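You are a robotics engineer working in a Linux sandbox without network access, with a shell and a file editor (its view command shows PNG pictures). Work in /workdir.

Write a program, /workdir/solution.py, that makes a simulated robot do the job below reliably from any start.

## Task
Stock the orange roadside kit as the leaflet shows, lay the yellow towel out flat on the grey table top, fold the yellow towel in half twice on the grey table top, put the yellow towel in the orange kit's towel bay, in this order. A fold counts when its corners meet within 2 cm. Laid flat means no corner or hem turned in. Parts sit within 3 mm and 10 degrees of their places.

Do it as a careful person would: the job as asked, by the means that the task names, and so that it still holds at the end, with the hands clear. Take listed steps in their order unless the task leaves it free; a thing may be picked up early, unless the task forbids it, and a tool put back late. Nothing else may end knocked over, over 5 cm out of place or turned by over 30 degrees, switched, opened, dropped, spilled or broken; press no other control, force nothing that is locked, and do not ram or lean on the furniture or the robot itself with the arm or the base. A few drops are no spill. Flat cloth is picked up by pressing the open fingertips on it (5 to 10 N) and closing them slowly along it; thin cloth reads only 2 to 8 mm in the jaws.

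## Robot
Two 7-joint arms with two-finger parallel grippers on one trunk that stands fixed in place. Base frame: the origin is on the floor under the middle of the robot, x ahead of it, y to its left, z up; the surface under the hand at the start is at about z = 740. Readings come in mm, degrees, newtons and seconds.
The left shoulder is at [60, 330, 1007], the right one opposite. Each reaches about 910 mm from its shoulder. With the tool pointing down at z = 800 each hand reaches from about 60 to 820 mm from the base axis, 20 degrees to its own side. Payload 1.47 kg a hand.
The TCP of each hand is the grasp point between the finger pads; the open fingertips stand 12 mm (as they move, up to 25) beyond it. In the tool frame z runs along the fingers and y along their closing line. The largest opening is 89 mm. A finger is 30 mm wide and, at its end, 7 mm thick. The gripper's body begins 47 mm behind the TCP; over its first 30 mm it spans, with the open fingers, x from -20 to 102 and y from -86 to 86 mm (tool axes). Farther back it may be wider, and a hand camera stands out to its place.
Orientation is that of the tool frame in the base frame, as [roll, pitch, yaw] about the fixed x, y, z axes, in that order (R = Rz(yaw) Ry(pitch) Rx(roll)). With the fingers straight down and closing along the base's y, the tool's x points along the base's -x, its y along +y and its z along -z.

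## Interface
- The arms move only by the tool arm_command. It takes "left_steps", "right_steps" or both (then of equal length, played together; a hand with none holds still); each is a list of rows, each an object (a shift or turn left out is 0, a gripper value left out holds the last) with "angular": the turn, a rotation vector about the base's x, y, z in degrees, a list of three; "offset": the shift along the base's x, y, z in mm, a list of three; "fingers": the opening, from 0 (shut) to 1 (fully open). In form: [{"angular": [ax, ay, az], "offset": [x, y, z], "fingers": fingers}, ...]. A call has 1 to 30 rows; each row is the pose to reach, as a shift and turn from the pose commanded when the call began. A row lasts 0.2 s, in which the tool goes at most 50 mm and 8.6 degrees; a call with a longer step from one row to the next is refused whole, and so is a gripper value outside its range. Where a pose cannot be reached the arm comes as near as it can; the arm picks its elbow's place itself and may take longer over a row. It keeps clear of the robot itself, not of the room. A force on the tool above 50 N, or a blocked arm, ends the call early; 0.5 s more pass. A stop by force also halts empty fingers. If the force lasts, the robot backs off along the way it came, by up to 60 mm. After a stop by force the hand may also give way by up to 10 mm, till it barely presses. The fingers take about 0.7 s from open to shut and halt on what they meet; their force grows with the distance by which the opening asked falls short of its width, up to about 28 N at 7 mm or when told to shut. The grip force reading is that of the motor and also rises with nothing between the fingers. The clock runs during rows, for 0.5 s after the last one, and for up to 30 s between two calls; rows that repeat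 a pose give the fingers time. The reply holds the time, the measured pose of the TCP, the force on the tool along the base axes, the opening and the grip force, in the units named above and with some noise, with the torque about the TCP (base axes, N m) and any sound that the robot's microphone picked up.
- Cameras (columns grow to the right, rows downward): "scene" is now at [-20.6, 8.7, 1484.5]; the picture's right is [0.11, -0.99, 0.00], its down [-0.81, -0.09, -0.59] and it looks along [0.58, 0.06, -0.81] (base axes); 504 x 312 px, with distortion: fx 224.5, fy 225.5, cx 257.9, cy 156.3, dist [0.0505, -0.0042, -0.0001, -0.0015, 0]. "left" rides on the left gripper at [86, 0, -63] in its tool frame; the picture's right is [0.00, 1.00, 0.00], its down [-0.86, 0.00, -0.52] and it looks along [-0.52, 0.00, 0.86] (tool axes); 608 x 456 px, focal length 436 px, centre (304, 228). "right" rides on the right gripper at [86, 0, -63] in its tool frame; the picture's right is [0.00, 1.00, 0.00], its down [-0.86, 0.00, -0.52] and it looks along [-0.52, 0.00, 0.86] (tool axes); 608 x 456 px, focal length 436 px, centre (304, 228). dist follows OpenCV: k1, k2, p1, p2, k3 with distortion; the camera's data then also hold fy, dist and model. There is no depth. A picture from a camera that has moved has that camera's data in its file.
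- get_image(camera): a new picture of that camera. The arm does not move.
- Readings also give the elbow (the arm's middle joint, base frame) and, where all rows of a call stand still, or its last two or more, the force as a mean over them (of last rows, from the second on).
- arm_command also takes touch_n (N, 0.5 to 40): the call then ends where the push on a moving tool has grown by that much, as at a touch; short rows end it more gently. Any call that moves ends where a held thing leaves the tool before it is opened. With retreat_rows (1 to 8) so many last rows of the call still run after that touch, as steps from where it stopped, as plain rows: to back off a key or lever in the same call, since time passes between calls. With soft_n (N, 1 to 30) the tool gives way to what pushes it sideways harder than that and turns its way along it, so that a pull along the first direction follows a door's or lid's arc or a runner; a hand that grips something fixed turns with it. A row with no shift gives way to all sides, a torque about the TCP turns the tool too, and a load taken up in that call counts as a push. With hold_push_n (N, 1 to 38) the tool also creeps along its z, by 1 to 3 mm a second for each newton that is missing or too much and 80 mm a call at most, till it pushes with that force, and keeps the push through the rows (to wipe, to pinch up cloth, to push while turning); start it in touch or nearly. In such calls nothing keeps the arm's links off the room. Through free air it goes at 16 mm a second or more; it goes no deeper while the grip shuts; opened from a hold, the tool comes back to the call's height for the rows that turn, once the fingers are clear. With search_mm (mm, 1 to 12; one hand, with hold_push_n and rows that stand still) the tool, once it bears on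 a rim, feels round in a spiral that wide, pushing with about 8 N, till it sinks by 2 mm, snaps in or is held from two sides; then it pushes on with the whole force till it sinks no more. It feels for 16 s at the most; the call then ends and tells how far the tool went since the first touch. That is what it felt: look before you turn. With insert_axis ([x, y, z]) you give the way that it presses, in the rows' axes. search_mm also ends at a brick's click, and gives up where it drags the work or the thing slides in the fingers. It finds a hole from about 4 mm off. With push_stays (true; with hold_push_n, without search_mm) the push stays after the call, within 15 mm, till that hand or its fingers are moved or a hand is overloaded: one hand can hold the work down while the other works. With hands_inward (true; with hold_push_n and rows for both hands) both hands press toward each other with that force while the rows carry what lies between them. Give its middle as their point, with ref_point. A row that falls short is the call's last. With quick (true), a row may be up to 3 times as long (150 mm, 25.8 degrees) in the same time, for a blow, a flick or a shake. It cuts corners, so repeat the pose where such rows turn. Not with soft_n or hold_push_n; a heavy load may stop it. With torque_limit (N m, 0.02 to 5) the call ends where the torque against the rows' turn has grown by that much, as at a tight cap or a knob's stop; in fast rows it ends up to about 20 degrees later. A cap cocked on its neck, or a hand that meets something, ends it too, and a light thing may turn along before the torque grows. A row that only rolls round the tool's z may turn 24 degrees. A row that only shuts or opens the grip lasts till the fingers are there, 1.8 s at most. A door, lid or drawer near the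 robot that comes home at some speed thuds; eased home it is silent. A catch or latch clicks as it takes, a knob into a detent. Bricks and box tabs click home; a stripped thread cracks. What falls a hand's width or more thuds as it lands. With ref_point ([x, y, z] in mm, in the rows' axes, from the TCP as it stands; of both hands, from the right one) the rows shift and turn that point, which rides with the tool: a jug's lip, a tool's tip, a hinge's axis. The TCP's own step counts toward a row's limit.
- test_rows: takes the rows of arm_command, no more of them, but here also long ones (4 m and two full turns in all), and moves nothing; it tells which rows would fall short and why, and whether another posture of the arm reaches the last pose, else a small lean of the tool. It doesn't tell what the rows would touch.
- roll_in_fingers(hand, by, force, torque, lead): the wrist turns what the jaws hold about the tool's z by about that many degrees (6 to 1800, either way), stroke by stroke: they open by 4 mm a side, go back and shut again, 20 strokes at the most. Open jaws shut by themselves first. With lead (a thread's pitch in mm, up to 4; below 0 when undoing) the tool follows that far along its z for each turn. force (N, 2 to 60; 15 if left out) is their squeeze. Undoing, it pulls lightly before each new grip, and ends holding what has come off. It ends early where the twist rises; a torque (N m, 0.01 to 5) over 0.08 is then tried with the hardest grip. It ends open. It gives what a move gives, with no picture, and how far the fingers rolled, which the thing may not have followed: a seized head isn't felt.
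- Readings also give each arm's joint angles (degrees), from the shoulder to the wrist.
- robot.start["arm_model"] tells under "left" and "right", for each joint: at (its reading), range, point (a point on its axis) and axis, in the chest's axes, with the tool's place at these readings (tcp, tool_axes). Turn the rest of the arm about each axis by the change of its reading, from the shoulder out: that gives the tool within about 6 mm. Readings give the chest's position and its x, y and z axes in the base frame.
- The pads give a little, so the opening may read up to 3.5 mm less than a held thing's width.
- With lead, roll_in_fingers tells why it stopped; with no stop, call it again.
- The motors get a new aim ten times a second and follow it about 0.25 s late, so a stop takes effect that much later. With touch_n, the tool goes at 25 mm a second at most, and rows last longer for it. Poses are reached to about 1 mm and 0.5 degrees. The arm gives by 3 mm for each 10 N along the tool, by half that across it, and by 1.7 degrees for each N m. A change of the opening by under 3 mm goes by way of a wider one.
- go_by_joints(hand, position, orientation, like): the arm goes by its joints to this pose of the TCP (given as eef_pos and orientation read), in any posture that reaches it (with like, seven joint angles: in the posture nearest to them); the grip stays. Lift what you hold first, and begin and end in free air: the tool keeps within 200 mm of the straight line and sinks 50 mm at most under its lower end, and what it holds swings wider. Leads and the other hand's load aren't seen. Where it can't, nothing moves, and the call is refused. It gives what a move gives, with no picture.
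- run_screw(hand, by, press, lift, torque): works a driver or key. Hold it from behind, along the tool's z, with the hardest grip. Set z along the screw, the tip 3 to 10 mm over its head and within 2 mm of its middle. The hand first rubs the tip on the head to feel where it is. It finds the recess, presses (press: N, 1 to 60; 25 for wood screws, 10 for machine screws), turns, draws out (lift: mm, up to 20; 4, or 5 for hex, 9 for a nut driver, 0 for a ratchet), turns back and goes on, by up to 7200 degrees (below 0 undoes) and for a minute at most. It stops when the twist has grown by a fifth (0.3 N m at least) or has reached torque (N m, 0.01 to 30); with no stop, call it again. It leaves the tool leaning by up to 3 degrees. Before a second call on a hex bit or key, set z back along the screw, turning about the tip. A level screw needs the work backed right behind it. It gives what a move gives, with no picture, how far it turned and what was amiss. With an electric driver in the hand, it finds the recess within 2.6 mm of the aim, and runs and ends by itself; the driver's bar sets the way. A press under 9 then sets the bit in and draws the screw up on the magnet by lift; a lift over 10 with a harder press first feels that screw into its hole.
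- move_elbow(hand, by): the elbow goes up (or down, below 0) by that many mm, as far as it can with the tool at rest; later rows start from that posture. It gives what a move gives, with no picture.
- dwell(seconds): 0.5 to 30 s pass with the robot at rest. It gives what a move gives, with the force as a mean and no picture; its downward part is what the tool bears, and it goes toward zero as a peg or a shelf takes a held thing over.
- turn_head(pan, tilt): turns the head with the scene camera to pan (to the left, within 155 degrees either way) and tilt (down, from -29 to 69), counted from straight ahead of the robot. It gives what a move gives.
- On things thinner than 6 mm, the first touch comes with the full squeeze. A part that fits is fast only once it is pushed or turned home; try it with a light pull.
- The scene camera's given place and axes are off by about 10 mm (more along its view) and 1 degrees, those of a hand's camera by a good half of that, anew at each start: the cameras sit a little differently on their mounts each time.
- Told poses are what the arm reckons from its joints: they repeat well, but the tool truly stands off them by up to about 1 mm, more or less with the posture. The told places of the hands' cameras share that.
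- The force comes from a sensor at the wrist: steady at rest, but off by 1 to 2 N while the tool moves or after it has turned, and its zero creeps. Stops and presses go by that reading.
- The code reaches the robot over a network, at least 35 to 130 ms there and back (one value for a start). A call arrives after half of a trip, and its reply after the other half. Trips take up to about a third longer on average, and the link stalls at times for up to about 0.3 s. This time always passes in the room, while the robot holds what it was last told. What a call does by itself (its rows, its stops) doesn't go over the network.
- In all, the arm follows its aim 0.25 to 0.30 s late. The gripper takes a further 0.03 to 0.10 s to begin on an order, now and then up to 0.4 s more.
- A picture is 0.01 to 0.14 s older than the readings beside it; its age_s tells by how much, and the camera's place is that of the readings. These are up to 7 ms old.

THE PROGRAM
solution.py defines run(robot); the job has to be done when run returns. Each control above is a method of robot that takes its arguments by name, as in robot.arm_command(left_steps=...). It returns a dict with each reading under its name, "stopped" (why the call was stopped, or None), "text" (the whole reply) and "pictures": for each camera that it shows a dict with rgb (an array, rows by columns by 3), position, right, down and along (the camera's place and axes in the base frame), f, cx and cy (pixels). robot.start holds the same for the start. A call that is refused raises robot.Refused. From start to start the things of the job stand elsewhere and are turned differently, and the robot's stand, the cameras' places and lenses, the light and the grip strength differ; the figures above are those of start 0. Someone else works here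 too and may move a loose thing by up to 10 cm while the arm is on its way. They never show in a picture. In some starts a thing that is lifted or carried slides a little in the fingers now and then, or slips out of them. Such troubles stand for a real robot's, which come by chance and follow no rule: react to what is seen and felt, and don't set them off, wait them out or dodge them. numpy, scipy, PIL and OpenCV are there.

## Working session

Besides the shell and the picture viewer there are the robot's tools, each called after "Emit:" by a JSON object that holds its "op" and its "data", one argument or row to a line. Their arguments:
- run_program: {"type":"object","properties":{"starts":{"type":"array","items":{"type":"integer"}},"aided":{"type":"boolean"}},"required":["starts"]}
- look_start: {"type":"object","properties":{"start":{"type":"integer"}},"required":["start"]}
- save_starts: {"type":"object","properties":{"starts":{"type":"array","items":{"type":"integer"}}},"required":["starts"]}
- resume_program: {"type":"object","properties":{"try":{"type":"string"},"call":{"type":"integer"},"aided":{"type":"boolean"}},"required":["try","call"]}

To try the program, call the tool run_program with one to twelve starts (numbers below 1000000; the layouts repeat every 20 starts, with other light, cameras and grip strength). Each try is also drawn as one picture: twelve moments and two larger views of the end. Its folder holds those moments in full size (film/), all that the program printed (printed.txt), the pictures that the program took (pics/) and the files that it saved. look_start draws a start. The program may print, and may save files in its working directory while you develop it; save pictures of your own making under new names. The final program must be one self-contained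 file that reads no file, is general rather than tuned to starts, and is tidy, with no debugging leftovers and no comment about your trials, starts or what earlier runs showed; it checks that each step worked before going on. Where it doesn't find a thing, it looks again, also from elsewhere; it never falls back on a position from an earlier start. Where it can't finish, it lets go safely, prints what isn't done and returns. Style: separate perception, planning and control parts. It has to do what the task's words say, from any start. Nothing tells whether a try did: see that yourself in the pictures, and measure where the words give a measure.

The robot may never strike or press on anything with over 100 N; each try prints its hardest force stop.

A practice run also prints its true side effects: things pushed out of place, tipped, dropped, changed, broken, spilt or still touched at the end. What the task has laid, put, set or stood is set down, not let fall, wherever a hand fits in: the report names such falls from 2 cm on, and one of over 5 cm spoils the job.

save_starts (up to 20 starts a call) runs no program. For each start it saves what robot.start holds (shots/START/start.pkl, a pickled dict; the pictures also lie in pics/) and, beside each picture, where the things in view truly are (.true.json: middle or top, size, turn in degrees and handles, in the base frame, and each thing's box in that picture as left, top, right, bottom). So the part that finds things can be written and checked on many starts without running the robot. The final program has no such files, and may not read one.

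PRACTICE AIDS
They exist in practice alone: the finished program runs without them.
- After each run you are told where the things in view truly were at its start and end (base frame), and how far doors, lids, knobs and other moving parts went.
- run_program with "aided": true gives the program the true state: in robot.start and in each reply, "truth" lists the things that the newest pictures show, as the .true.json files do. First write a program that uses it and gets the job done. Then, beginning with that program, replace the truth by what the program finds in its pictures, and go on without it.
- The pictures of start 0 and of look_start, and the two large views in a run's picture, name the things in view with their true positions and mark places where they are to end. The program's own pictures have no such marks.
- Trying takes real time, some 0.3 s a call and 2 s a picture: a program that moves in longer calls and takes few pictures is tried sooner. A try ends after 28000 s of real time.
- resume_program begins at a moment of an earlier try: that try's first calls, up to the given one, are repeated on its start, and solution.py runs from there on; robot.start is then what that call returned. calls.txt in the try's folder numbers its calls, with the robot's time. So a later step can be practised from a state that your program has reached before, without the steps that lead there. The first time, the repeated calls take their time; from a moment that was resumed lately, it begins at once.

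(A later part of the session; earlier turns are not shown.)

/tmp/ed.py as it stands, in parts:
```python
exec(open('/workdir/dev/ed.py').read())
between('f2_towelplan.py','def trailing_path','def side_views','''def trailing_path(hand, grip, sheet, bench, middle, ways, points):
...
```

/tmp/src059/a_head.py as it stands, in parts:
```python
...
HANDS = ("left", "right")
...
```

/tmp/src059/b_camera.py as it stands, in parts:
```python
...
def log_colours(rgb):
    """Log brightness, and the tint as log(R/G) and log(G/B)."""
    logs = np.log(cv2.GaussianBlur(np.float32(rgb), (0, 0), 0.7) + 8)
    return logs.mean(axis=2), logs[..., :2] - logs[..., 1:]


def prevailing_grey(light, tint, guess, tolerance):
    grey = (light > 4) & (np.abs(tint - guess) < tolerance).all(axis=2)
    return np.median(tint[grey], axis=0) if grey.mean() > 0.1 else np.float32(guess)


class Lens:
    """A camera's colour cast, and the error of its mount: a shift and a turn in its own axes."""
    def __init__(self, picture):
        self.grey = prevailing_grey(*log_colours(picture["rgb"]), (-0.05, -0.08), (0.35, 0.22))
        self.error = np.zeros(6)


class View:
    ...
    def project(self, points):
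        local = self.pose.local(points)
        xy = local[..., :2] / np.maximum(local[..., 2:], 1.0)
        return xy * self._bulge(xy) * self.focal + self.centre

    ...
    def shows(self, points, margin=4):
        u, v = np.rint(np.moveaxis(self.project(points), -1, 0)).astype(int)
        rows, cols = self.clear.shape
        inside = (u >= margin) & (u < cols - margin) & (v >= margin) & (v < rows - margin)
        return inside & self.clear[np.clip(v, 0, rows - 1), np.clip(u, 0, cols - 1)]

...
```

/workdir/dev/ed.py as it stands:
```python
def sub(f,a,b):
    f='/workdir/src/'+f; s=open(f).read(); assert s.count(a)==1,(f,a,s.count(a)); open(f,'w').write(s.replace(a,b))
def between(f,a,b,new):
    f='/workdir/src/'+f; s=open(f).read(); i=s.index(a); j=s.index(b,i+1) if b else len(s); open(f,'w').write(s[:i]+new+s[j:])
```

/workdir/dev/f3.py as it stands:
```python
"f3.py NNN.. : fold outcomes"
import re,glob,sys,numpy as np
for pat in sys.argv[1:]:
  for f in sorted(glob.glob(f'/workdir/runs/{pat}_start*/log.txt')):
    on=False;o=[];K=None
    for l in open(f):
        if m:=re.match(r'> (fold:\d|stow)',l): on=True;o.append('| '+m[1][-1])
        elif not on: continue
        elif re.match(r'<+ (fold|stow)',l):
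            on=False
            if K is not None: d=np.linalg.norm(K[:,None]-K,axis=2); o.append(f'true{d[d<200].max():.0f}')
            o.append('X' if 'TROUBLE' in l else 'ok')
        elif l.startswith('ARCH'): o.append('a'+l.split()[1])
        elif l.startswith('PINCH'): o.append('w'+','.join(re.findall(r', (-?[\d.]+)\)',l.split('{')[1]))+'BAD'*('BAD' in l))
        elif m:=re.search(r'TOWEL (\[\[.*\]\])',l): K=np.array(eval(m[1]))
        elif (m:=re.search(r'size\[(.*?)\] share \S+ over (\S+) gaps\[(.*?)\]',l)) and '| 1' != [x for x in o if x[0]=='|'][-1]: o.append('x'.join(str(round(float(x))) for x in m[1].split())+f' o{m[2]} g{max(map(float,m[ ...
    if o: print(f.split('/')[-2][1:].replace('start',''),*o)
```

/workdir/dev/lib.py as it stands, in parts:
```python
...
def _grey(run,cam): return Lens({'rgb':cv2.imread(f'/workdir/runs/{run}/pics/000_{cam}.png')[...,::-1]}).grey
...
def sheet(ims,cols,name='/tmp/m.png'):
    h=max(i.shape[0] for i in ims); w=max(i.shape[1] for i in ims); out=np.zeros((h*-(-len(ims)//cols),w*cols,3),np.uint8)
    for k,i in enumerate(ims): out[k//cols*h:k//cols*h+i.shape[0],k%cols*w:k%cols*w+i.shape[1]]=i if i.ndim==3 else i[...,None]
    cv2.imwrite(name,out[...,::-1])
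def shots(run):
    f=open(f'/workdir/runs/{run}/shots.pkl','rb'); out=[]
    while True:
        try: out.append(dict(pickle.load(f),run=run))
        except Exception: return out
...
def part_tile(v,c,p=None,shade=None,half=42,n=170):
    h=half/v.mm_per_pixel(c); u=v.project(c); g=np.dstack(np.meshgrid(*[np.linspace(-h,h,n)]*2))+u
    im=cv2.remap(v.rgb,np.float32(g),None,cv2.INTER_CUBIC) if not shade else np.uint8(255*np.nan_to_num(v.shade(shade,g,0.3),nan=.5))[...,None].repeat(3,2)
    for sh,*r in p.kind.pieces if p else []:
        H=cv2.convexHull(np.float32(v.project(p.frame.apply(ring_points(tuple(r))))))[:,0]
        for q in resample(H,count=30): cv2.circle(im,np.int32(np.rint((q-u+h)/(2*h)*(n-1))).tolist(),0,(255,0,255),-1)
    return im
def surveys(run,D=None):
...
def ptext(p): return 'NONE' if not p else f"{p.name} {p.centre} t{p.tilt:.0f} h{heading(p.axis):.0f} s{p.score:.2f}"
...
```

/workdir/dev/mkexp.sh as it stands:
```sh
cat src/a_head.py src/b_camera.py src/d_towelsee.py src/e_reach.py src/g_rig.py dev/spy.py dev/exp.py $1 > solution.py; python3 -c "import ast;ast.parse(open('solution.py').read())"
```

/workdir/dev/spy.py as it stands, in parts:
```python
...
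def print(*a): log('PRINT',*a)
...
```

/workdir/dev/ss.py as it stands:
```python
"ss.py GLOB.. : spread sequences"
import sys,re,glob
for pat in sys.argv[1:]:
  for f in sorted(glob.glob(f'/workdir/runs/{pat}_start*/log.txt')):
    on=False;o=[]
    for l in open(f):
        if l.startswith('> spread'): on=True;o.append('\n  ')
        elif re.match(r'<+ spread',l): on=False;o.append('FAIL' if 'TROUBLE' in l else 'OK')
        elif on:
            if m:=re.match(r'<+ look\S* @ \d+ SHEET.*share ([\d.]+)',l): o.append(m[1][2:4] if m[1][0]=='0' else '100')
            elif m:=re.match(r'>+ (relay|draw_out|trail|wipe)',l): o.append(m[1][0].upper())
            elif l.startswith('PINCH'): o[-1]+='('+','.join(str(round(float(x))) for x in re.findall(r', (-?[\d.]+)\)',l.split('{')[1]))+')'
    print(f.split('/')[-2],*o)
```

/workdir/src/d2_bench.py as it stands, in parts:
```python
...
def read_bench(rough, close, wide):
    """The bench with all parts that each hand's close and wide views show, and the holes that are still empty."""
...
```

```bash
cd /workdir; cat > /tmp/a.py <<'E'
exec(open('/workdir/dev/lib.py').read())
S=list(surveys('060_start237'))
n,rough,close,wide,g=S[0]
print([ (d['cam'],np.round(d['grey'],2)) for d in g[:3]])
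for h in HANDS: print(h,[np.round(v.grey,2).tolist() for v in close[h]+wide[h]])
ims=[]
for h in HANDS:
  for v in close[h]+wide[h]:
    if v.shows([[568,-66,759]]).all():
        u=np.int32(v.project([568,-66,770])); print(h,v.rgb[u[1],u[0]],'%.2f %.2f'%(v.red[u[1],u[0]],v.yellow[u[1],u[0]]))
        ims+= [part_tile(v,[568,-66,759]),part_tile(v,[568,-66,759],shade='green')]
for h in HANDS:
  for v in close[h]+wide[h]:
    if v.shows([[463,-236,764]]).all():
        u=np.int32(v.project([463,-236,764])); print(h,v.rgb[u[1],u[0]],'%.2f %.2f'%(v.red[u[1],u[0]],v.yellow[u[1],u[0]]))
        ims+= [part_tile(v,[463,-236,764]),part_tile(v,[463,-236,764],shade='gold')]
sheet(ims,8)
E
python /tmp/a.py
```

```text
[('scene', array([-0.,  0.], dtype=float32)), ('left', array([-0.,  0.], dtype=float32)), ('right', array([-0.3,  0.1], dtype=float32))]
left [[-0.03999999910593033, 0.0], [-0.03999999910593033, -0.0], [-0.03999999910593033, 0.0], [-0.03999999910593033, -0.0], [-0.03999999910593033, 0.0], [-0.03999999910593033, 0.0], [-0.03999999910593033, 0.0], [-0.03999999910593033, 0.0], [-0.03999999910593033, 0.0], [-0.03999999910593033, 0.0]]
right [[-0.3199999928474426, 0.11999999731779099], [-0.3199999928474426, 0.11999999731779099], [-0.3199999928474426, 0.11999999731779099], [-0.3199999928474426, 0.11999999731779099], [-0.3199999928474426, 0.11999999731779099], [-0.3199999928474426, 0.11999999731779099], [-0.3199999928474426, 0.11999999731779099], [-0.3199999928474426, 0.11999999731779099], [-0.33000001311302185, 0.11999999731779099], [-0.3199999928474426, 0.11999999731779099], [-0.3199999928474426, 0.11999999731779099]]
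left [40 74 48] -0.51 0.39
left [49 86 59] -0.45 0.34
right [ 78 110  94] 0.00 0.03
right [60 94 75] -0.09 0.09
right [ 67 102  82] -0.06 0.08
right [58 92 71] -0.10 0.11
right [ 67 100  82] -0.05 0.07
right [ 66 102  80] -0.08 0.10
right [49 80 61] -0.11 0.13
right [ 83 114 100] 0.02 0.01
right [59 92 72] -0.08 0.10
right [92 74 26] 0.51 0.77
right [100  82  29] 0.50 0.78
right [102  78  22] 0.56 0.95
right [92 77 30] 0.49 0.71
right [102  90  36] 0.43 0.67
right [99 85 34] 0.46 0.69
right [193 181 104] 0.39 0.44
right [97 76 22] 0.53 0.84
```

View /tmp/m.png

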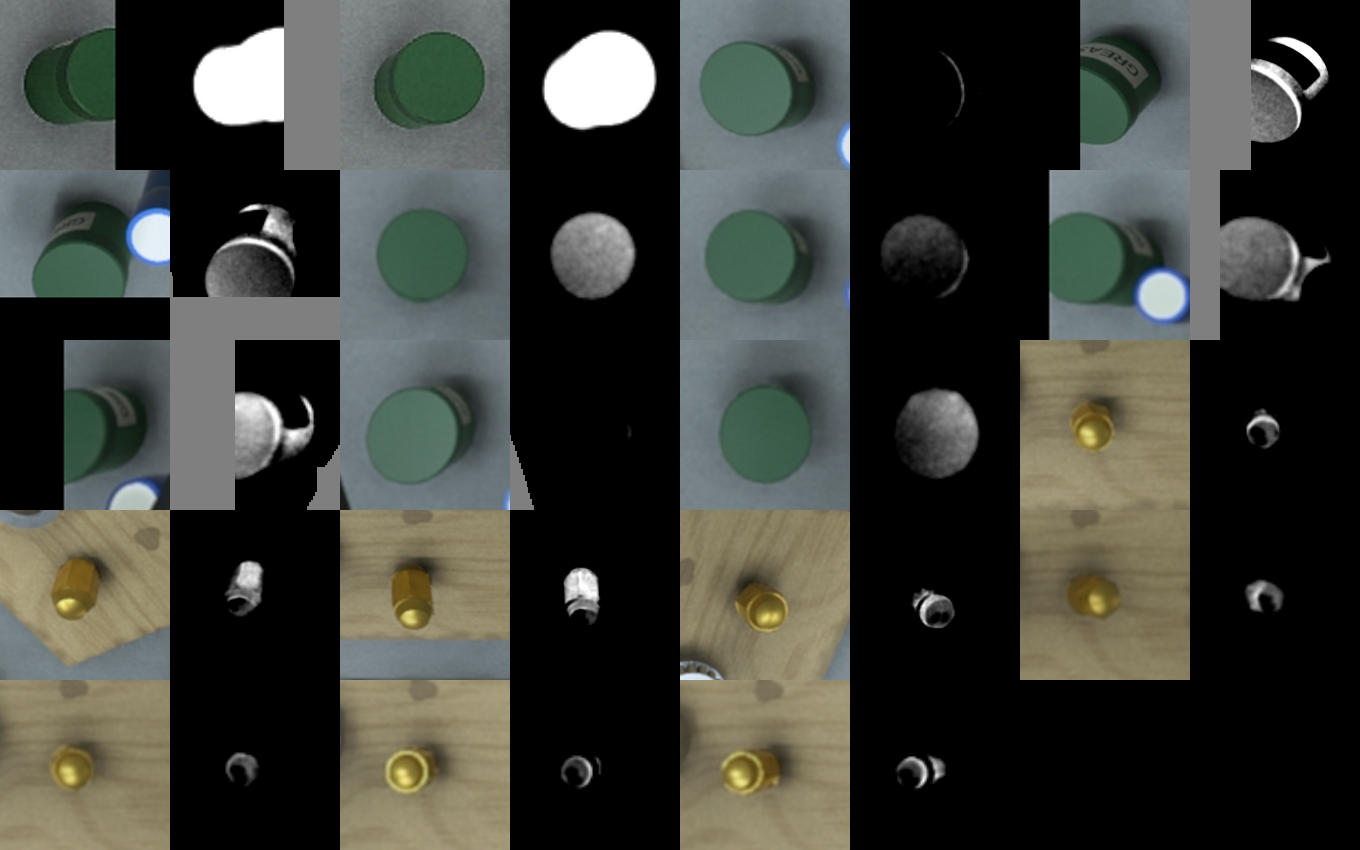

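```bash
cd /workdir; cat src/g_rig.py; cat > /tmp/a.py <<'E'
exec(open('/workdir/dev/lib.py').read())
ims=[cv2.imread(f'/workdir/runs/060_start237/pics/000_{c}.png')[...,::-1] for c in('right','left','scene')]
sheet([cv2.resize(i,None,fx=.6,fy=.6) for i in ims],3)
import os
seen=set()
for r in sorted(glob.glob('/workdir/runs/0[3-6]*_start*')):
    s=r.split('start')[-1]
    if s in seen or not os.path.exists(r+'/pics/000_scene.png') or not os.path.exists(r+'/pics/000_left.png'): continue
    seen.add(s)
    print(s,*['%5.2f %5.2f |'%tuple(_grey(os.path.basename(r),c)) for c in('left','right','scene')],end='   ' if len(seen)%3 else '\n')
E
python /tmp/a.py
```

```text
# =============================================================================
# Control: the robot
# =============================================================================

GIVE_PER_NEWTON = 0.3
TURN_PER_TORQUE = 1.9


class Trouble(Exception):
    """A step did not work; the message says which."""


class Rig:
    """The robot's controls in terms of poses, with the last readings."""

    def __init__(self, robot):
        self.robot = robot
        self.reading = robot.start
        self.aim = {hand: self.pose(hand) for hand in HANDS}
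        self.lens = {camera: Lens(picture) for camera, picture in robot.start["pictures"].items()}
        self.zero = {hand: np.zeros(6) for hand in HANDS}
        self.roll_sign = {}
        for hand in HANDS:
            model = robot.start["arm_model"][hand]
            self.roll_sign[hand] = -np.sign(np.dot(model["axis"][6], self.aim[hand].R[:, 2]))

    def pose(self, hand):
        axes = Rotation.from_euler("xyz", self.reading[hand + "_orientation"], degrees=True)
        return Pose(np.array(self.reading[hand + "_eef_pos"], float), axes.as_matrix())

    def width(self, hand):
        return self.reading[hand + "_width"]

    def wrench(self, hand):
        return np.r_[self.reading[hand + "_contact_force"], self.reading[hand + "_moment"]] - self.zero[hand]

    def force(self, hand):
        return self.wrench(hand)[:3]

    def rocking(self, hand):
        """The torque (N m) by which one fingertip bears more than the other."""
        force, moment = self.wrench(hand).reshape(2, 3) @ self.pose(hand).R
        return moment[0] + force[1] * tip_length(self.width(hand)) / 1000

    def bearing_point(self, hand, z):
        """How far beside the TCP the load bears on something at height z."""
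        force, moment = self.wrench(hand).reshape(2, 3)
        return np.cross(UP, 1000 * moment - np.cross(UP * (z - self.pose(hand).p[2]), force)) / max(force[2], 1)

    def tare(self, hands):
        for hand in hands:
            self.zero[hand] = self.zero[hand] + self.wrench(hand)

    def push_reading(self, hands, push):
        """What the sensors read when the tools truly push that hard."""
        return float(np.clip(push - np.mean([self.zero[hand][:3] @ self.aim[hand].R[:, 2] for hand in hands]), 1, 38))

    def joints(self, hand):
        return np.array(self.reading[hand + "_joint angles"], float)

    def roll(self, hand):
        return self.roll_sign[hand] * self.joints(hand)[6]

    def turn_head(self, pan, tilt):
        self.reading = self.robot.turn_head(pan=pan, tilt=tilt)

    def picture(self, camera):
        reply = self.robot.get_image(camera=camera)
        return View(reply["pictures"][camera], self.lens[camera], camera in HANDS)

    def rows(self, hand, path):
        aim = self.aim[hand]
        return [{"offset": (pose.p - aim.p).tolist(), "angular": rotvec_of(pose.R @ aim.R.T).tolist()}
                for pose in path]

    def play(self, paths, openings=None, **options):
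        """Run pose lists of equal length, with one opening (mm) a row; gives the reason of a stop."""
        first, count = 0, len(next(iter(paths.values())))
        while first < count:
            size = min(self._rows_in_call(hand, path[first:first + 30]) for hand, path in paths.items())
            chunks = {hand: path[first:first + size] for hand, path in paths.items()}
            steps = {hand + "_steps": self.rows(hand, chunk) for hand, chunk in chunks.items()}
            for rows in steps.values():
                for row, opening in zip(rows, [] if openings is None else openings[first:]):
                    row["fingers"] = float(np.clip(opening / FULL_OPENING, 0, 1))
            self.reading = self.robot.arm_command(**steps, **options)
            stopped = self.reading["stopped"] or next((key for key in self.reading if "out of reach" in key), None)
            for hand, chunk in chunks.items():
                self._note_aim(hand, chunk[-1], "hold_push_n" in options)
            if stopped:
                return stopped
            first += size
        return None

    def _rows_in_call(self, hand, path):
        """A call's turn is kept under half a turn, where rotation vectors flip."""
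        return next((k for k, pose in enumerate(path) if k and norm(rotvec_of(pose.R @ self.aim[hand].R.T)) > 160), len(path))

    def _note_aim(self, hand, asked, pushed=False):
        """Rows count from the commanded pose, which lies deeper than the measured one under a push."""
        now = self.pose(hand)
        push = -self.force(hand) @ now.R[:, 2]
        if pushed or (push > 3 and (asked.p - now.p) @ now.R[:, 2] > 1):
            now = now.shifted(now.R[:, 2] * GIVE_PER_NEWTON * max(push, 0))
        keep_place = not pushed and norm(now.p - asked.p) < 1.6
        keep_turn = norm(rotvec_of(now.R @ asked.R.T)) < (2.0 if pushed else 0.9)
        self.aim[hand] = Pose(asked.p if keep_place else now.p, asked.R if keep_turn else now.R)

    def is_at(self, hand, pose, within=6.0):
        now = self.pose(hand)
        return norm(now.p - pose.p) < within and norm(rotvec_of(now.R @ pose.R.T)) < within / 2

    def _yaw_change(self, hand, start, goal, roll):
        """The way round that keeps the last joint near its middle, and that joint's angle after it."""
        swing = wrap(azimuth(hand, goal.p) - azimuth(hand, start.p))
        change = wrap(tool_yaw(goal.R) - tool_yaw(start.R))
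        if abs(roll + change - swing) > 195:
            change -= 360 * np.sign(roll + change - swing)
        return change, roll + change - swing

    def glide(self, goals, speed=45.0, spin=8.0, opening=None, rest=0, **options):
        """Move on straight legs through each hand's pose or poses, at mm and degrees a row."""
        legs = {hand: goal if isinstance(goal, list) else [goal] for hand, goal in goals.items()}
        paths = {hand: [] for hand in goals}
        rolls = {hand: self.roll(hand) for hand in goals}
        for ends in zip(*legs.values()):
            moves, count = {}, 1
            for hand, end in zip(legs, ends):
                start = paths[hand][-1] if paths[hand] else self.aim[hand]
                yaw, rolls[hand] = self._yaw_change(hand, start, end, rolls[hand])
                lean = rotvec_of(turn([0, 0, -yaw]) @ end.R @ start.R.T)
                moves[hand] = start, end.p - start.p, yaw, lean
                count = max(count, math.ceil(max(norm(end.p - start.p) / speed, norm(lean + UP * yaw) / spin)))
            for hand, (start, shift, yaw, lean) in moves.items():
                paths[hand] += [Pose(start.p + shift * t, turn(UP * yaw * t) @ turn(lean * t) @ start.R)
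                                for t in np.arange(1, count + 1) / count]
        paths = {hand: path + path[-1:] * rest for hand, path in paths.items()}
        if speed > 49 or spin > 8.4:
            options["quick"] = True
        count = len(next(iter(paths.values())))
        return self.play(paths, None if opening is None else [opening] * count, **options)

    def shift(self, hand, offset, **options):
        return self.glide({hand: self.aim[hand].shifted(offset)}, **options)

    def fingers(self, hands, openings, **options):
        return self.play({hand: [self.aim[hand]] * len(openings) for hand in hands}, list(openings), **options)

    def bear(self, hands, opening, push, rows=1, drift=0.0):
        """Keep the fingertips pressed down at an opening, and turn the hands so that both tips share the load."""
        paths = {hand: [Pose(self.aim[hand].p + drift,
                             self.aim[hand].R @ turn([TURN_PER_TORQUE * self.rocking(hand), 0, 0]))] * rows
                 for hand in hands}
        return self.play(paths, [opening] * rows, hold_push_n=self.push_reading(hands, push))

    def rest(self, seconds=0.5):
        self.reading = self.robot.dwell(seconds=seconds)

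    def repose(self, hand, pose):
        """Go by the joints to a pose, with the elbow up and the wrist mid-range; tells if that was possible."""
        angles = Rotation.from_matrix(pose.R).as_euler("xyz", degrees=True)
        try:
            self.reading = self.robot.go_by_joints(hand=hand, position=pose.p.tolist(),
                                                   orientation=angles.tolist(), like=easy_joints(hand, pose))
        except self.robot.Refused:
            return False
        self._note_aim(hand, pose)
        return True

    def move(self, goals, **options):
        """Glide, and take any stop as trouble."""
        stopped = self.glide(goals, **options)
        if stopped:
            raise Trouble(f"a move ended early: {stopped}")

    def is_twisted(self, hand, roll=None):
        """Whether the elbow has wandered, or would wander while the wrist rolls to a given angle."""
        joints = self.joints(hand)
        return abs(joints[2]) > 45 or abs(joints[4]) > 60 or (roll is not None and abs(self.roll(hand) - roll) > 135)

    def travel(self, goals, opening=None, rest=0):
        """Go briskly through free air; an arm that is twisted or cannot follow is first put into its easy posture."""
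        rolls = {hand: wrist_roll(hand, goal.p, tool_yaw(goal.R)) for hand, goal in goals.items()}
        for hand in goals:
            if self.is_twisted(hand, rolls[hand]):
                self.park(hand, rolls[hand])
        if self.glide(goals, speed=70, spin=16, opening=opening, rest=rest):
            for hand in goals:
                self.park(hand, rolls[hand], by_joints=True)
            self.move(goals, speed=70, spin=16, opening=opening, rest=rest)

    def park(self, hand, roll=0.0, by_joints=False):
        place = np.array([380.0, 520.0 * SIDE[hand], 1040.0])
        home = Pose(place, tool_axes(azimuth(hand, place) + roll))
        if self.aim[hand].p[2] < 900:
            self.glide({hand: leaned(hand, self.aim[hand].raised(930))}, speed=70, spin=16)
        if by_joints or self.is_twisted(hand, roll):
            if norm(self.aim[hand].p - place) > 150:
                swing = turn(UP * wrap(azimuth(hand, place) - azimuth(hand, self.aim[hand].p)))
                self.glide({hand: Pose(place, tool_axes(tool_yaw(swing @ self.aim[hand].R)))}, speed=70, spin=16)
            if self.repose(hand, home):
                return
        if not self.is_at(hand, home) and self.glide({hand: home}, speed=70, spin=16):
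            self.repose(hand, home)


0 -0.10 -0.07 | -0.04 -0.05 | -0.09 -0.04 |   10 -0.11 -0.09 | -0.08 -0.08 | -0.12 -0.07 |   15  0.05  0.05 |  0.03  0.06 | -0.02  0.01 |
20 -0.06 -0.05 | -0.27  0.11 | -0.06 -0.02 |   26 -0.05 -0.05 | -0.06 -0.04 | -0.04 -0.04 |   30 -0.11 -0.11 | -0.11 -0.10 | -0.12 -0.09 |
35  0.06  0.05 |  0.04  0.06 |  0.05  0.04 |   6 -0.05 -0.04 | -0.29  0.08 | -0.09 -0.03 |   100  0.00  0.01 | -0.00  0.05 | -0.07 -0.03 |
101 -0.05 -0.06 | -0.06 -0.07 | -0.03 -0.05 |   102 -0.05 -0.01 | -0.05  0.01 | -0.05 -0.01 |   103 -0.04 -0.05 | -0.07 -0.04 | -0.07 -0.06 |
104 -0.10 -0.08 | -0.10 -0.05 | -0.03 -0.00 |   105 -0.04 -0.06 | -0.07 -0.07 | -0.08 -0.07 |   107 -0.04 -0.05 | -0.05 -0.07 | -0.03 -0.04 |
108 -0.06 -0.07 | -0.12 -0.10 | -0.07 -0.06 |   111 -0.08 -0.07 | -0.12 -0.09 | -0.09 -0.06 |   112 -0.08 -0.08 | -0.08 -0.06 | -0.03 -0.03 |
113 -0.10 -0.06 | -0.09 -0.05 | -0.09 -0.05 |   115 -0.00  0.02 | -0.02  0.04 | -0.01  0.01 |   1 -0.03 -0.02 | -0.03 -0.01 | -0.04 -0.02 |
3 -0.01  0.02 | -0.01  0.03 |  0.02  0.02 |   120 -0.04 -0.03 | -0.08 -0.07 | -0.05 -0.04 |   123 -0.00 -0.03 | -0.02 -0.04 |  0.01 -0.01 |
131  0.01  0.00 |  0.03  0.02 | -0.01 -0.00 |   135 -0.09 -0.07 | -0.06 -0.07 | -0.08 -0.06 |   141 -0.09 -0.08 | -0.05 -0.04 | -0.03 -0.03 |
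143 -0.00 -0.01 |  0.00  0.00 |  0.01  0.07 |   145 -0.03 -0.01 | -0.05 -0.02 | -0.04 -0.02 |   147 -0.04 -0.03 | -0.04 -0.05 |  0.01  0.00 |
151  0.01  0.04 | -0.06 -0.00 | -0.00  0.05 |   152 -0.10 -0.12 | -0.08 -0.08 | -0.07 -0.09 |   155 -0.02 -0.05 | -0.04 -0.05 | -0.01 -0.02 |
158 -0.10 -0.10 | -0.08 -0.09 | -0.10 -0.08 |   46 -0.09 -0.07 | -0.10 -0.03 | -0.08 -0.05 |   50 -0.05 -0.05 | -0.06 -0.05 | -0.05 -0.03 |
55 -0.05 -0.03 | -0.03 -0.00 | -0.02 -0.01 |   66 -0.04 -0.05 | -0.22  0.08 | -0.04 -0.03 |   70 -0.02  0.01 | -0.04  0.02 | -0.02 -0.02 |
75 -0.07 -0.06 |  0.05  0.05 | -0.01 -0.01 |   106 -0.07 -0.03 | -0.06 -0.01 | -0.05 -0.01 |   126 -0.08  0.01 | -0.05 -0.04 | -0.08 -0.03 |
146 -0.04 -0.07 | -0.04 -0.04 | -0.03 -0.01 |   86 -0.04  0.03 | -0.09 -0.04 | -0.07 -0.01 |   90 -0.14 -0.05 | -0.03  0.02 | -0.04 -0.00 |
110 -0.07 -0.03 | -0.03 -0.02 | -0.04 -0.01 |   166 -0.13 -0.10 | -0.12 -0.09 | -0.08 -0.04 |   186 -0.09 -0.09 | -0.05 -0.07 | -0.05 -0.06 |
200 -0.07 -0.07 | -0.09 -0.10 | -0.02 -0.05 |   201 -0.04 -0.07 | -0.05 -0.10 | -0.04 -0.03 |   203 -0.05 -0.01 | -0.06 -0.03 |  0.01  0.01 |
205 -0.06 -0.04 | -0.02 -0.02 | -0.01  0.00 |   207  0.01 -0.06 | -0.10 -0.06 | -0.05 -0.07 |   208 -0.03 -0.05 | -0.04 -0.01 | -0.05 -0.03 |
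211  0.05  0.08 |  0.02  0.06 | -0.03  0.01 |   212 -0.04 -0.06 | -0.06 -0.05 | -0.01 -0.02 |   213 -0.03 -0.05 | -0.02 -0.05 | -0.02 -0.04 |
215 -0.08 -0.06 | -0.11 -0.07 | -0.08 -0.05 |   217 -0.02 -0.02 | -0.05 -0.03 | -0.05 -0.03 |   218 -0.03  0.01 |  0.03  0.06 | -0.07 -0.01 |
221 -0.02 -0.04 | -0.08 -0.06 |  0.01 -0.01 |   225 -0.05 -0.05 | -0.04 -0.04 | -0.00 -0.01 |   237 -0.04  0.00 | -0.32  0.12 | -0.01  0.04 |
238 -0.07 -0.09 | -0.09 -0.09 | -0.08 -0.10 |   
```

View /tmp/m.png

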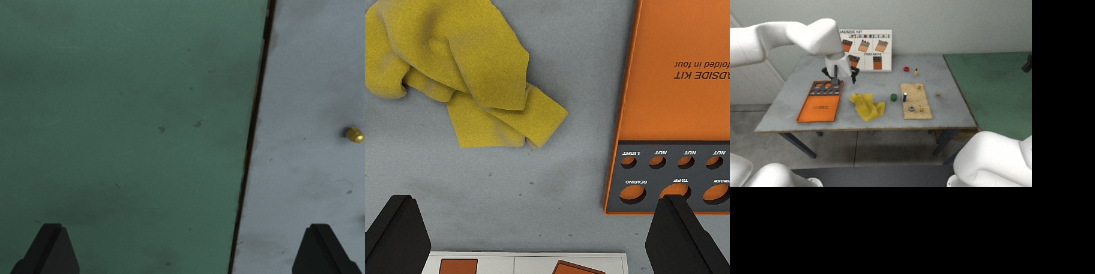

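```bash
cd /workdir; cp -r src /tmp/src060; cat > /tmp/e.py <<'E'
exec(open('/workdir/dev/ed.py').read())
sub('b_camera.py','''    grey = (light > 4) & (np.abs(tint - guess) < tolerance).all(axis=2)
''','''    """The tint of the table in a picture; a camera's cast is warm or cool, but hardly green."""
    grey = (light > 4) & (np.abs(tint - guess) < tolerance).all(axis=2) & (np.abs(tint @ [1, -1]) < 0.17)
''')
sub('b_camera.py','(-0.05, -0.08), (0.35, 0.22))','(-0.04, -0.02), 0.18)')
E
python /tmp/e.py; cat > /tmp/a.py <<'E'
exec(open('/workdir/dev/lib.py').read())
import os
def old(rgb):
    light,tint=log_colours(rgb); grey=(light>4)&(np.abs(tint-(-.05,-.08))<(.35,.22)).all(axis=2); return np.median(tint[grey],axis=0) if grey.mean()>.1 else np.array((-.05,-.08))
seen=set()
for r in sorted(glob.glob('/workdir/runs/0[3-6]*_start*')):
    s=r.split('start')[-1]
    if s in seen or not os.path.exists(r+'/pics/000_scene.png') or not os.path.exists(r+'/pics/000_left.png'): continue
    seen.add(s)
    for c in ('left','right','scene'):
        rgb=cv2.imread(f'{r}/pics/000_{c}.png')[...,::-1]; a,b=old(rgb),Lens({'rgb':rgb}).grey
        if np.abs(a-b).max()>0.012: print(s,c,'%.2f %.2f -> %.2f %.2f'%(*a,*b))
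D=shots('060_start237')
for d in D: d.pop('grey')
for n,rough,close,wide,g in list(surveys('060_start237',D))[:1]:
    print([np.round(v.grey,2).tolist() for v in close['right'][:1]])
    b,e=read_bench(rough,close,wide)
    for p in b.parts: print(ptext(p))
E
python /tmp/a.py
```

```text
20 right -0.27 0.11 -> -0.06 -0.03
6 right -0.29 0.08 -> -0.08 -0.07
100 right -0.00 0.05 -> 0.02 0.04
66 right -0.22 0.08 -> -0.02 -0.05
237 right -0.32 0.12 -> -0.09 -0.03
[[-0.09000000357627869, -0.029999999329447746]]
paste bottle [ 799.3 -248.1  774.1] t0 h0 s0.65
penlight [ 543.9 -132.8  788.3] t0 h0 s0.61
grease pot [565.7 -65.5 760.1] t0 h0 s0.69
tape roll [ 866.2 -185.2  751.2] t0 h0 s0.72
wheel nut [ 651.  -248.5  765.1] t0 h0 s0.63
wheel nut [ 462.2 -229.8  765.3] t0 h0 s0.67
wheel nut [ 593.8 -369.6  756.1] t7 h117 s0.60
bearing [ 476.7 -171.3  759.3] t0 h0 s0.58
```

```bash
cd /workdir; python dev/ss.py 060 | cut -c1-600; python dev/f3.py 060 | cut -c1-250
```

```text
060_start10 
   36 D(3) 48 R(2,3) 79 R(3,3) 98 R(3,3) 87 R(2,3) 100 OK 
   26 T(4) 30 T(6) 26 T(4) 34 34 R(5,3) 49 R(5,3) 52 R(7,2) 47 D(3) 68 68 R(3,3) 86 R(3,3) 94 W 96 W 94 R(2,3)
060_start15 
   34 D(3) 44 R(4,3) 85 R(3,3) 99 OK 
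   25 T(3) 54 54 R(4,3) 58 R(4,3) 64 R(3,3) 97 W 97 W 97 R(2,3) 85 R(3,3) 99 OK 
   50 R(4,2) 55 R(3,3) 78 R(2,3) 98
060_start221 
   34 34 D(3) 36 R(2,3) 53 R(3,2) 83 R(2,3) 97 W 98 W 98 OK 
   49 R(3,4) 50 R(4,3)
060_start225 
   35 D(3) 71 R(3,2) 86 R(2,3) 100 OK 
   50 R(3,3) 87 R(2,3) 97 OK
060_start237
060_start238 
   35 D(3) 58 R(3,3) 54 R(2,3) 92 R(3,2) 98 W 98 W 98 R(3,3) 87 R(2,2) 99 W 100 OK
060_start26 
   34 D(3) 53 R(3,3) 84 R(3,2) 99 OK 
   25 T(7) 33 T(4) 37 T(4) 45 45 R(5,3) 51 51 R(2,2) 55 R(2,4) 44 R(2,4) 54 R(2,9) 79 R(3,3) 76 R(2,2) 93 R(2,2)
060_start30 
   35 D(3) 49 R(2,3) 69 R(3,3) 97 W 97 R(2,2) 86 R(3,2) 96 W FAIL 
   96 W FAIL 
   96 W FAIL 
   96 W FAIL 
   96 W FAIL
060_start35 
   34 D(3) 41 R(2,13) 69 R(3,3) 100 OK 
   25 T(7) 34 T(4) 45 T(4) 34 34 R(5,3) 42 D(3) 56 R(6,3) 29 T(4) 31 T(3) 23 T(4) 42 42 R(7,3) 45 R
060_start46 
   35 D(3) 54 R(3,3) 83 R(3,3) 100 OK 
   25 T(3) 38 38 R(3,3) 82 R(2,3) 93 R(2,3) 97 R(3,2) 87 R(3,2) 95 W 98 OK 
   50 R(3,2) 86 R(3,3) 100 OK 
   25 T
060_start50 
   35 D(2) 46 R(3,4) 73 R(3,3) 98 OK 
   26 T(4) 31 T(3) 26 T(12) 60 60 R(4,8) 63 R(3,2) 91 R(2,3) 93 W 96 W 97 R(3,3) 84 R(2,2) 99 W 99 OK 
   50 R(3,2) 83 R(3,2) 83 R
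060_start6 
   34 D(3) 51 R(2,3) 82 R(2,2) 98 OK 
   25 T(2) 35 35 R(4,7) 38 D(0) 40 D(4) 42 R(3,3) 38 D(12) 30 R(3,2) 26 T(2) 36 T(3) 28 T(3) 36 36 R(3,4) 45 R(2,4) 41 D(4)
60_10 | 1 w3.0,3.0 true2 ok | 2 a11.5 w3.7,6.3 148x152 o1.8 g3 true12 ok
60_15 | 1 w2.8,2.8 true5 ok | 2 a7.0 a9.5 w5.2,7.1 148x152 o1.8 g3 true16 ok | 1 w2.8,2.8 true22 ok
60_221 | 1 w2.3,3.2 true25 ok | 2 a0.0 a0.0 a0.0 a0.0 w4.8,2.8BAD 146x293 o2.4 g6 true26 X
60_225 | 1 w3.0,3.0 true3 ok | 2 true3 X | 1 w3.0,3.0 true3 ok | 2 a6.5 a9.0 w3.3,8.1 148x150 o2.0 g5 true13 ok | w w4.8 148x150 o1.5 g3 true6 ok
60_238 | 1 w2.9,2.9 true4 ok | 2 a7.5 a10.5 w3.6,6.8 147x150 o1.5 g3 true9 ok | w w4.8 150x150 o2.0 g3 true7 ok
60_26 | 1 w3.1,2.8 true5 ok | 2 a7.5 a9.5 w3.5,6.3 146x150 o2.5 g4 true14 ok
60_35 | 1 w2.7,3.1 true5 ok | 2 a10.0 w3.9,8.6 148x153 o1.6 g3 true14 ok
60_46 | 1 w3.1,2.9 true6 ok | 2 a8.5 w3.6,7.7 147x150 o2.5 g4 true14 ok | 1 w2.9,2.9 true5 ok | 1 w2.9,2.9 true6 ok | 2 a8.0 w3.6,6.7 147x152 o2.4 g4 true14 ok
60_50 | 1 w2.8,2.8 true20 ok | 2 a7.0 a9.5 w2.8,4.9 152x154 o6.4 g11 true32 X | 1 w3.1,2.8 true4 ok
60_6 | 1 w2.8,2.8 true6 ok | 2 a7.5 a10.0 w3.2,6.4 146x150 o2.4 g3 true17 ok
```

```bash
cd /workdir; python dev/pl.py 060_start30 | fold -w 200; for s in 15 221 50 10 225 238 26 35 46 6 30; do echo "$s: $(grep -E '^SHORT|^> fold|^>> wipe|^>>> wipe' runs/060_start$s/log.txt | tr '\n' ' ' | sed 's/SHORT//g; s/>//g')"; done
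```

```text
_start30 survey#0@0 spread#38@45 draw_out:right#41 relay:True#66 relay:False#95 wipe:left#122 relay#139 relay:False#166 wipe:left#192 <#196 d as far as the arm can': 'row 4 (row 4: the arm would meet 
the other arm; short by 29.0 mm and 0.0 degrees)'}> [#196 a move ended early: left hand out of reach, approached as far as the arm can] spread#205@372 wipe:left#207 <#211 d as far as the arm can': 'ro
w 4 (row 4: the arm would meet the other arm; short by 20.0 mm and 0.0 degrees)'}> [#211 a move ended early: left hand out of reach, approached as far as the arm can] spread#220@407 wipe:left#222 <#22
6 d as far as the arm can': 'row 4 (row 4: the arm would meet the other arm; short by 20.0 mm and 0.0 degrees)'}> [#226 a move ended early: left hand out of reach, approached as far as the arm can] sp
read#235@443 wipe:left#237 <#241 d as far as the arm can': 'row 4 (row 4: the arm would meet the other arm; short by 14.0 mm and 0.0 degrees)'}> [#241 a move ended early: left hand out of reach, appro
ached as far as the arm can] spread#250@474 wipe:left#252 <#256 d as far as the arm can': 'row 4 (row 4: the arm would meet the other arm; short by 20.0 mm and 0.0 degrees)'}> [#256 a move ended early
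: left hand out of reach, approached as far as the arm can] END 510s real 1019
15:  -0.2/z1 -1.0/z1  1.4/z1 3.0/z1  fold:1  fold:2  wipe:left  wipe:right  1.1/z1 2.6/z1  0.2/z1 7.2/z16  fold:1 
221:  wipe:left  5.1/z1 2.3/z1  -0.9/z2 18.2/z20  wipe:left  3.6/z1 2.4/z1  -0.9/z2 13.6/z19  fold:1  fold:2 
50:  11.2/z13 1.1/z1  1.4/z1 3.4/z1  fold:1  fold:2  wipe:left  wipe:right  wipe:left  2.8/z1 2.0/z2  13.6/z20 2.2/z2  fold:1 
10:  0.9/z1 0.7/z1  0.5/z1 1.3/z1  fold:1  fold:2  wipe:left  wipe:left 
225:  2.2/z1 -0.4/z1  1.5/z1 -1.2/z1  fold:1  fold:2  -3.9/z1 1.3/z1  2.0/z1 4.8/z1  fold:1  fold:2 
238:  wipe:right  wipe:right  wipe:right  1.3/z1 11.2/z14  0.3/z1 0.7/z1  fold:1  fold:2 
26:  0.9/z1 0.8/z1  1.5/z1 1.9/z2  fold:1  fold:2 
35:  4.6/z1 2.7/z1  0.2/z1 3.6/z1  fold:1  fold:2 
46:  1.3/z1 0.7/z1  2.0/z1 2.5/z3  fold:1  fold:2  wipe:left  -1.7/z2 4.0/z1  1.5/z1 0.4/z2  fold:1  0.7/z1 1.7/z1  1.2/z1 -0.3/z2  fold:1  fold:2 
6:  3.4/z1 0.2/z1  2.2/z1 1.7/z3  fold:1  fold:2 
30:  wipe:left  wipe:left  wipe:left  wipe:left  wipe:left  wipe:left 
```

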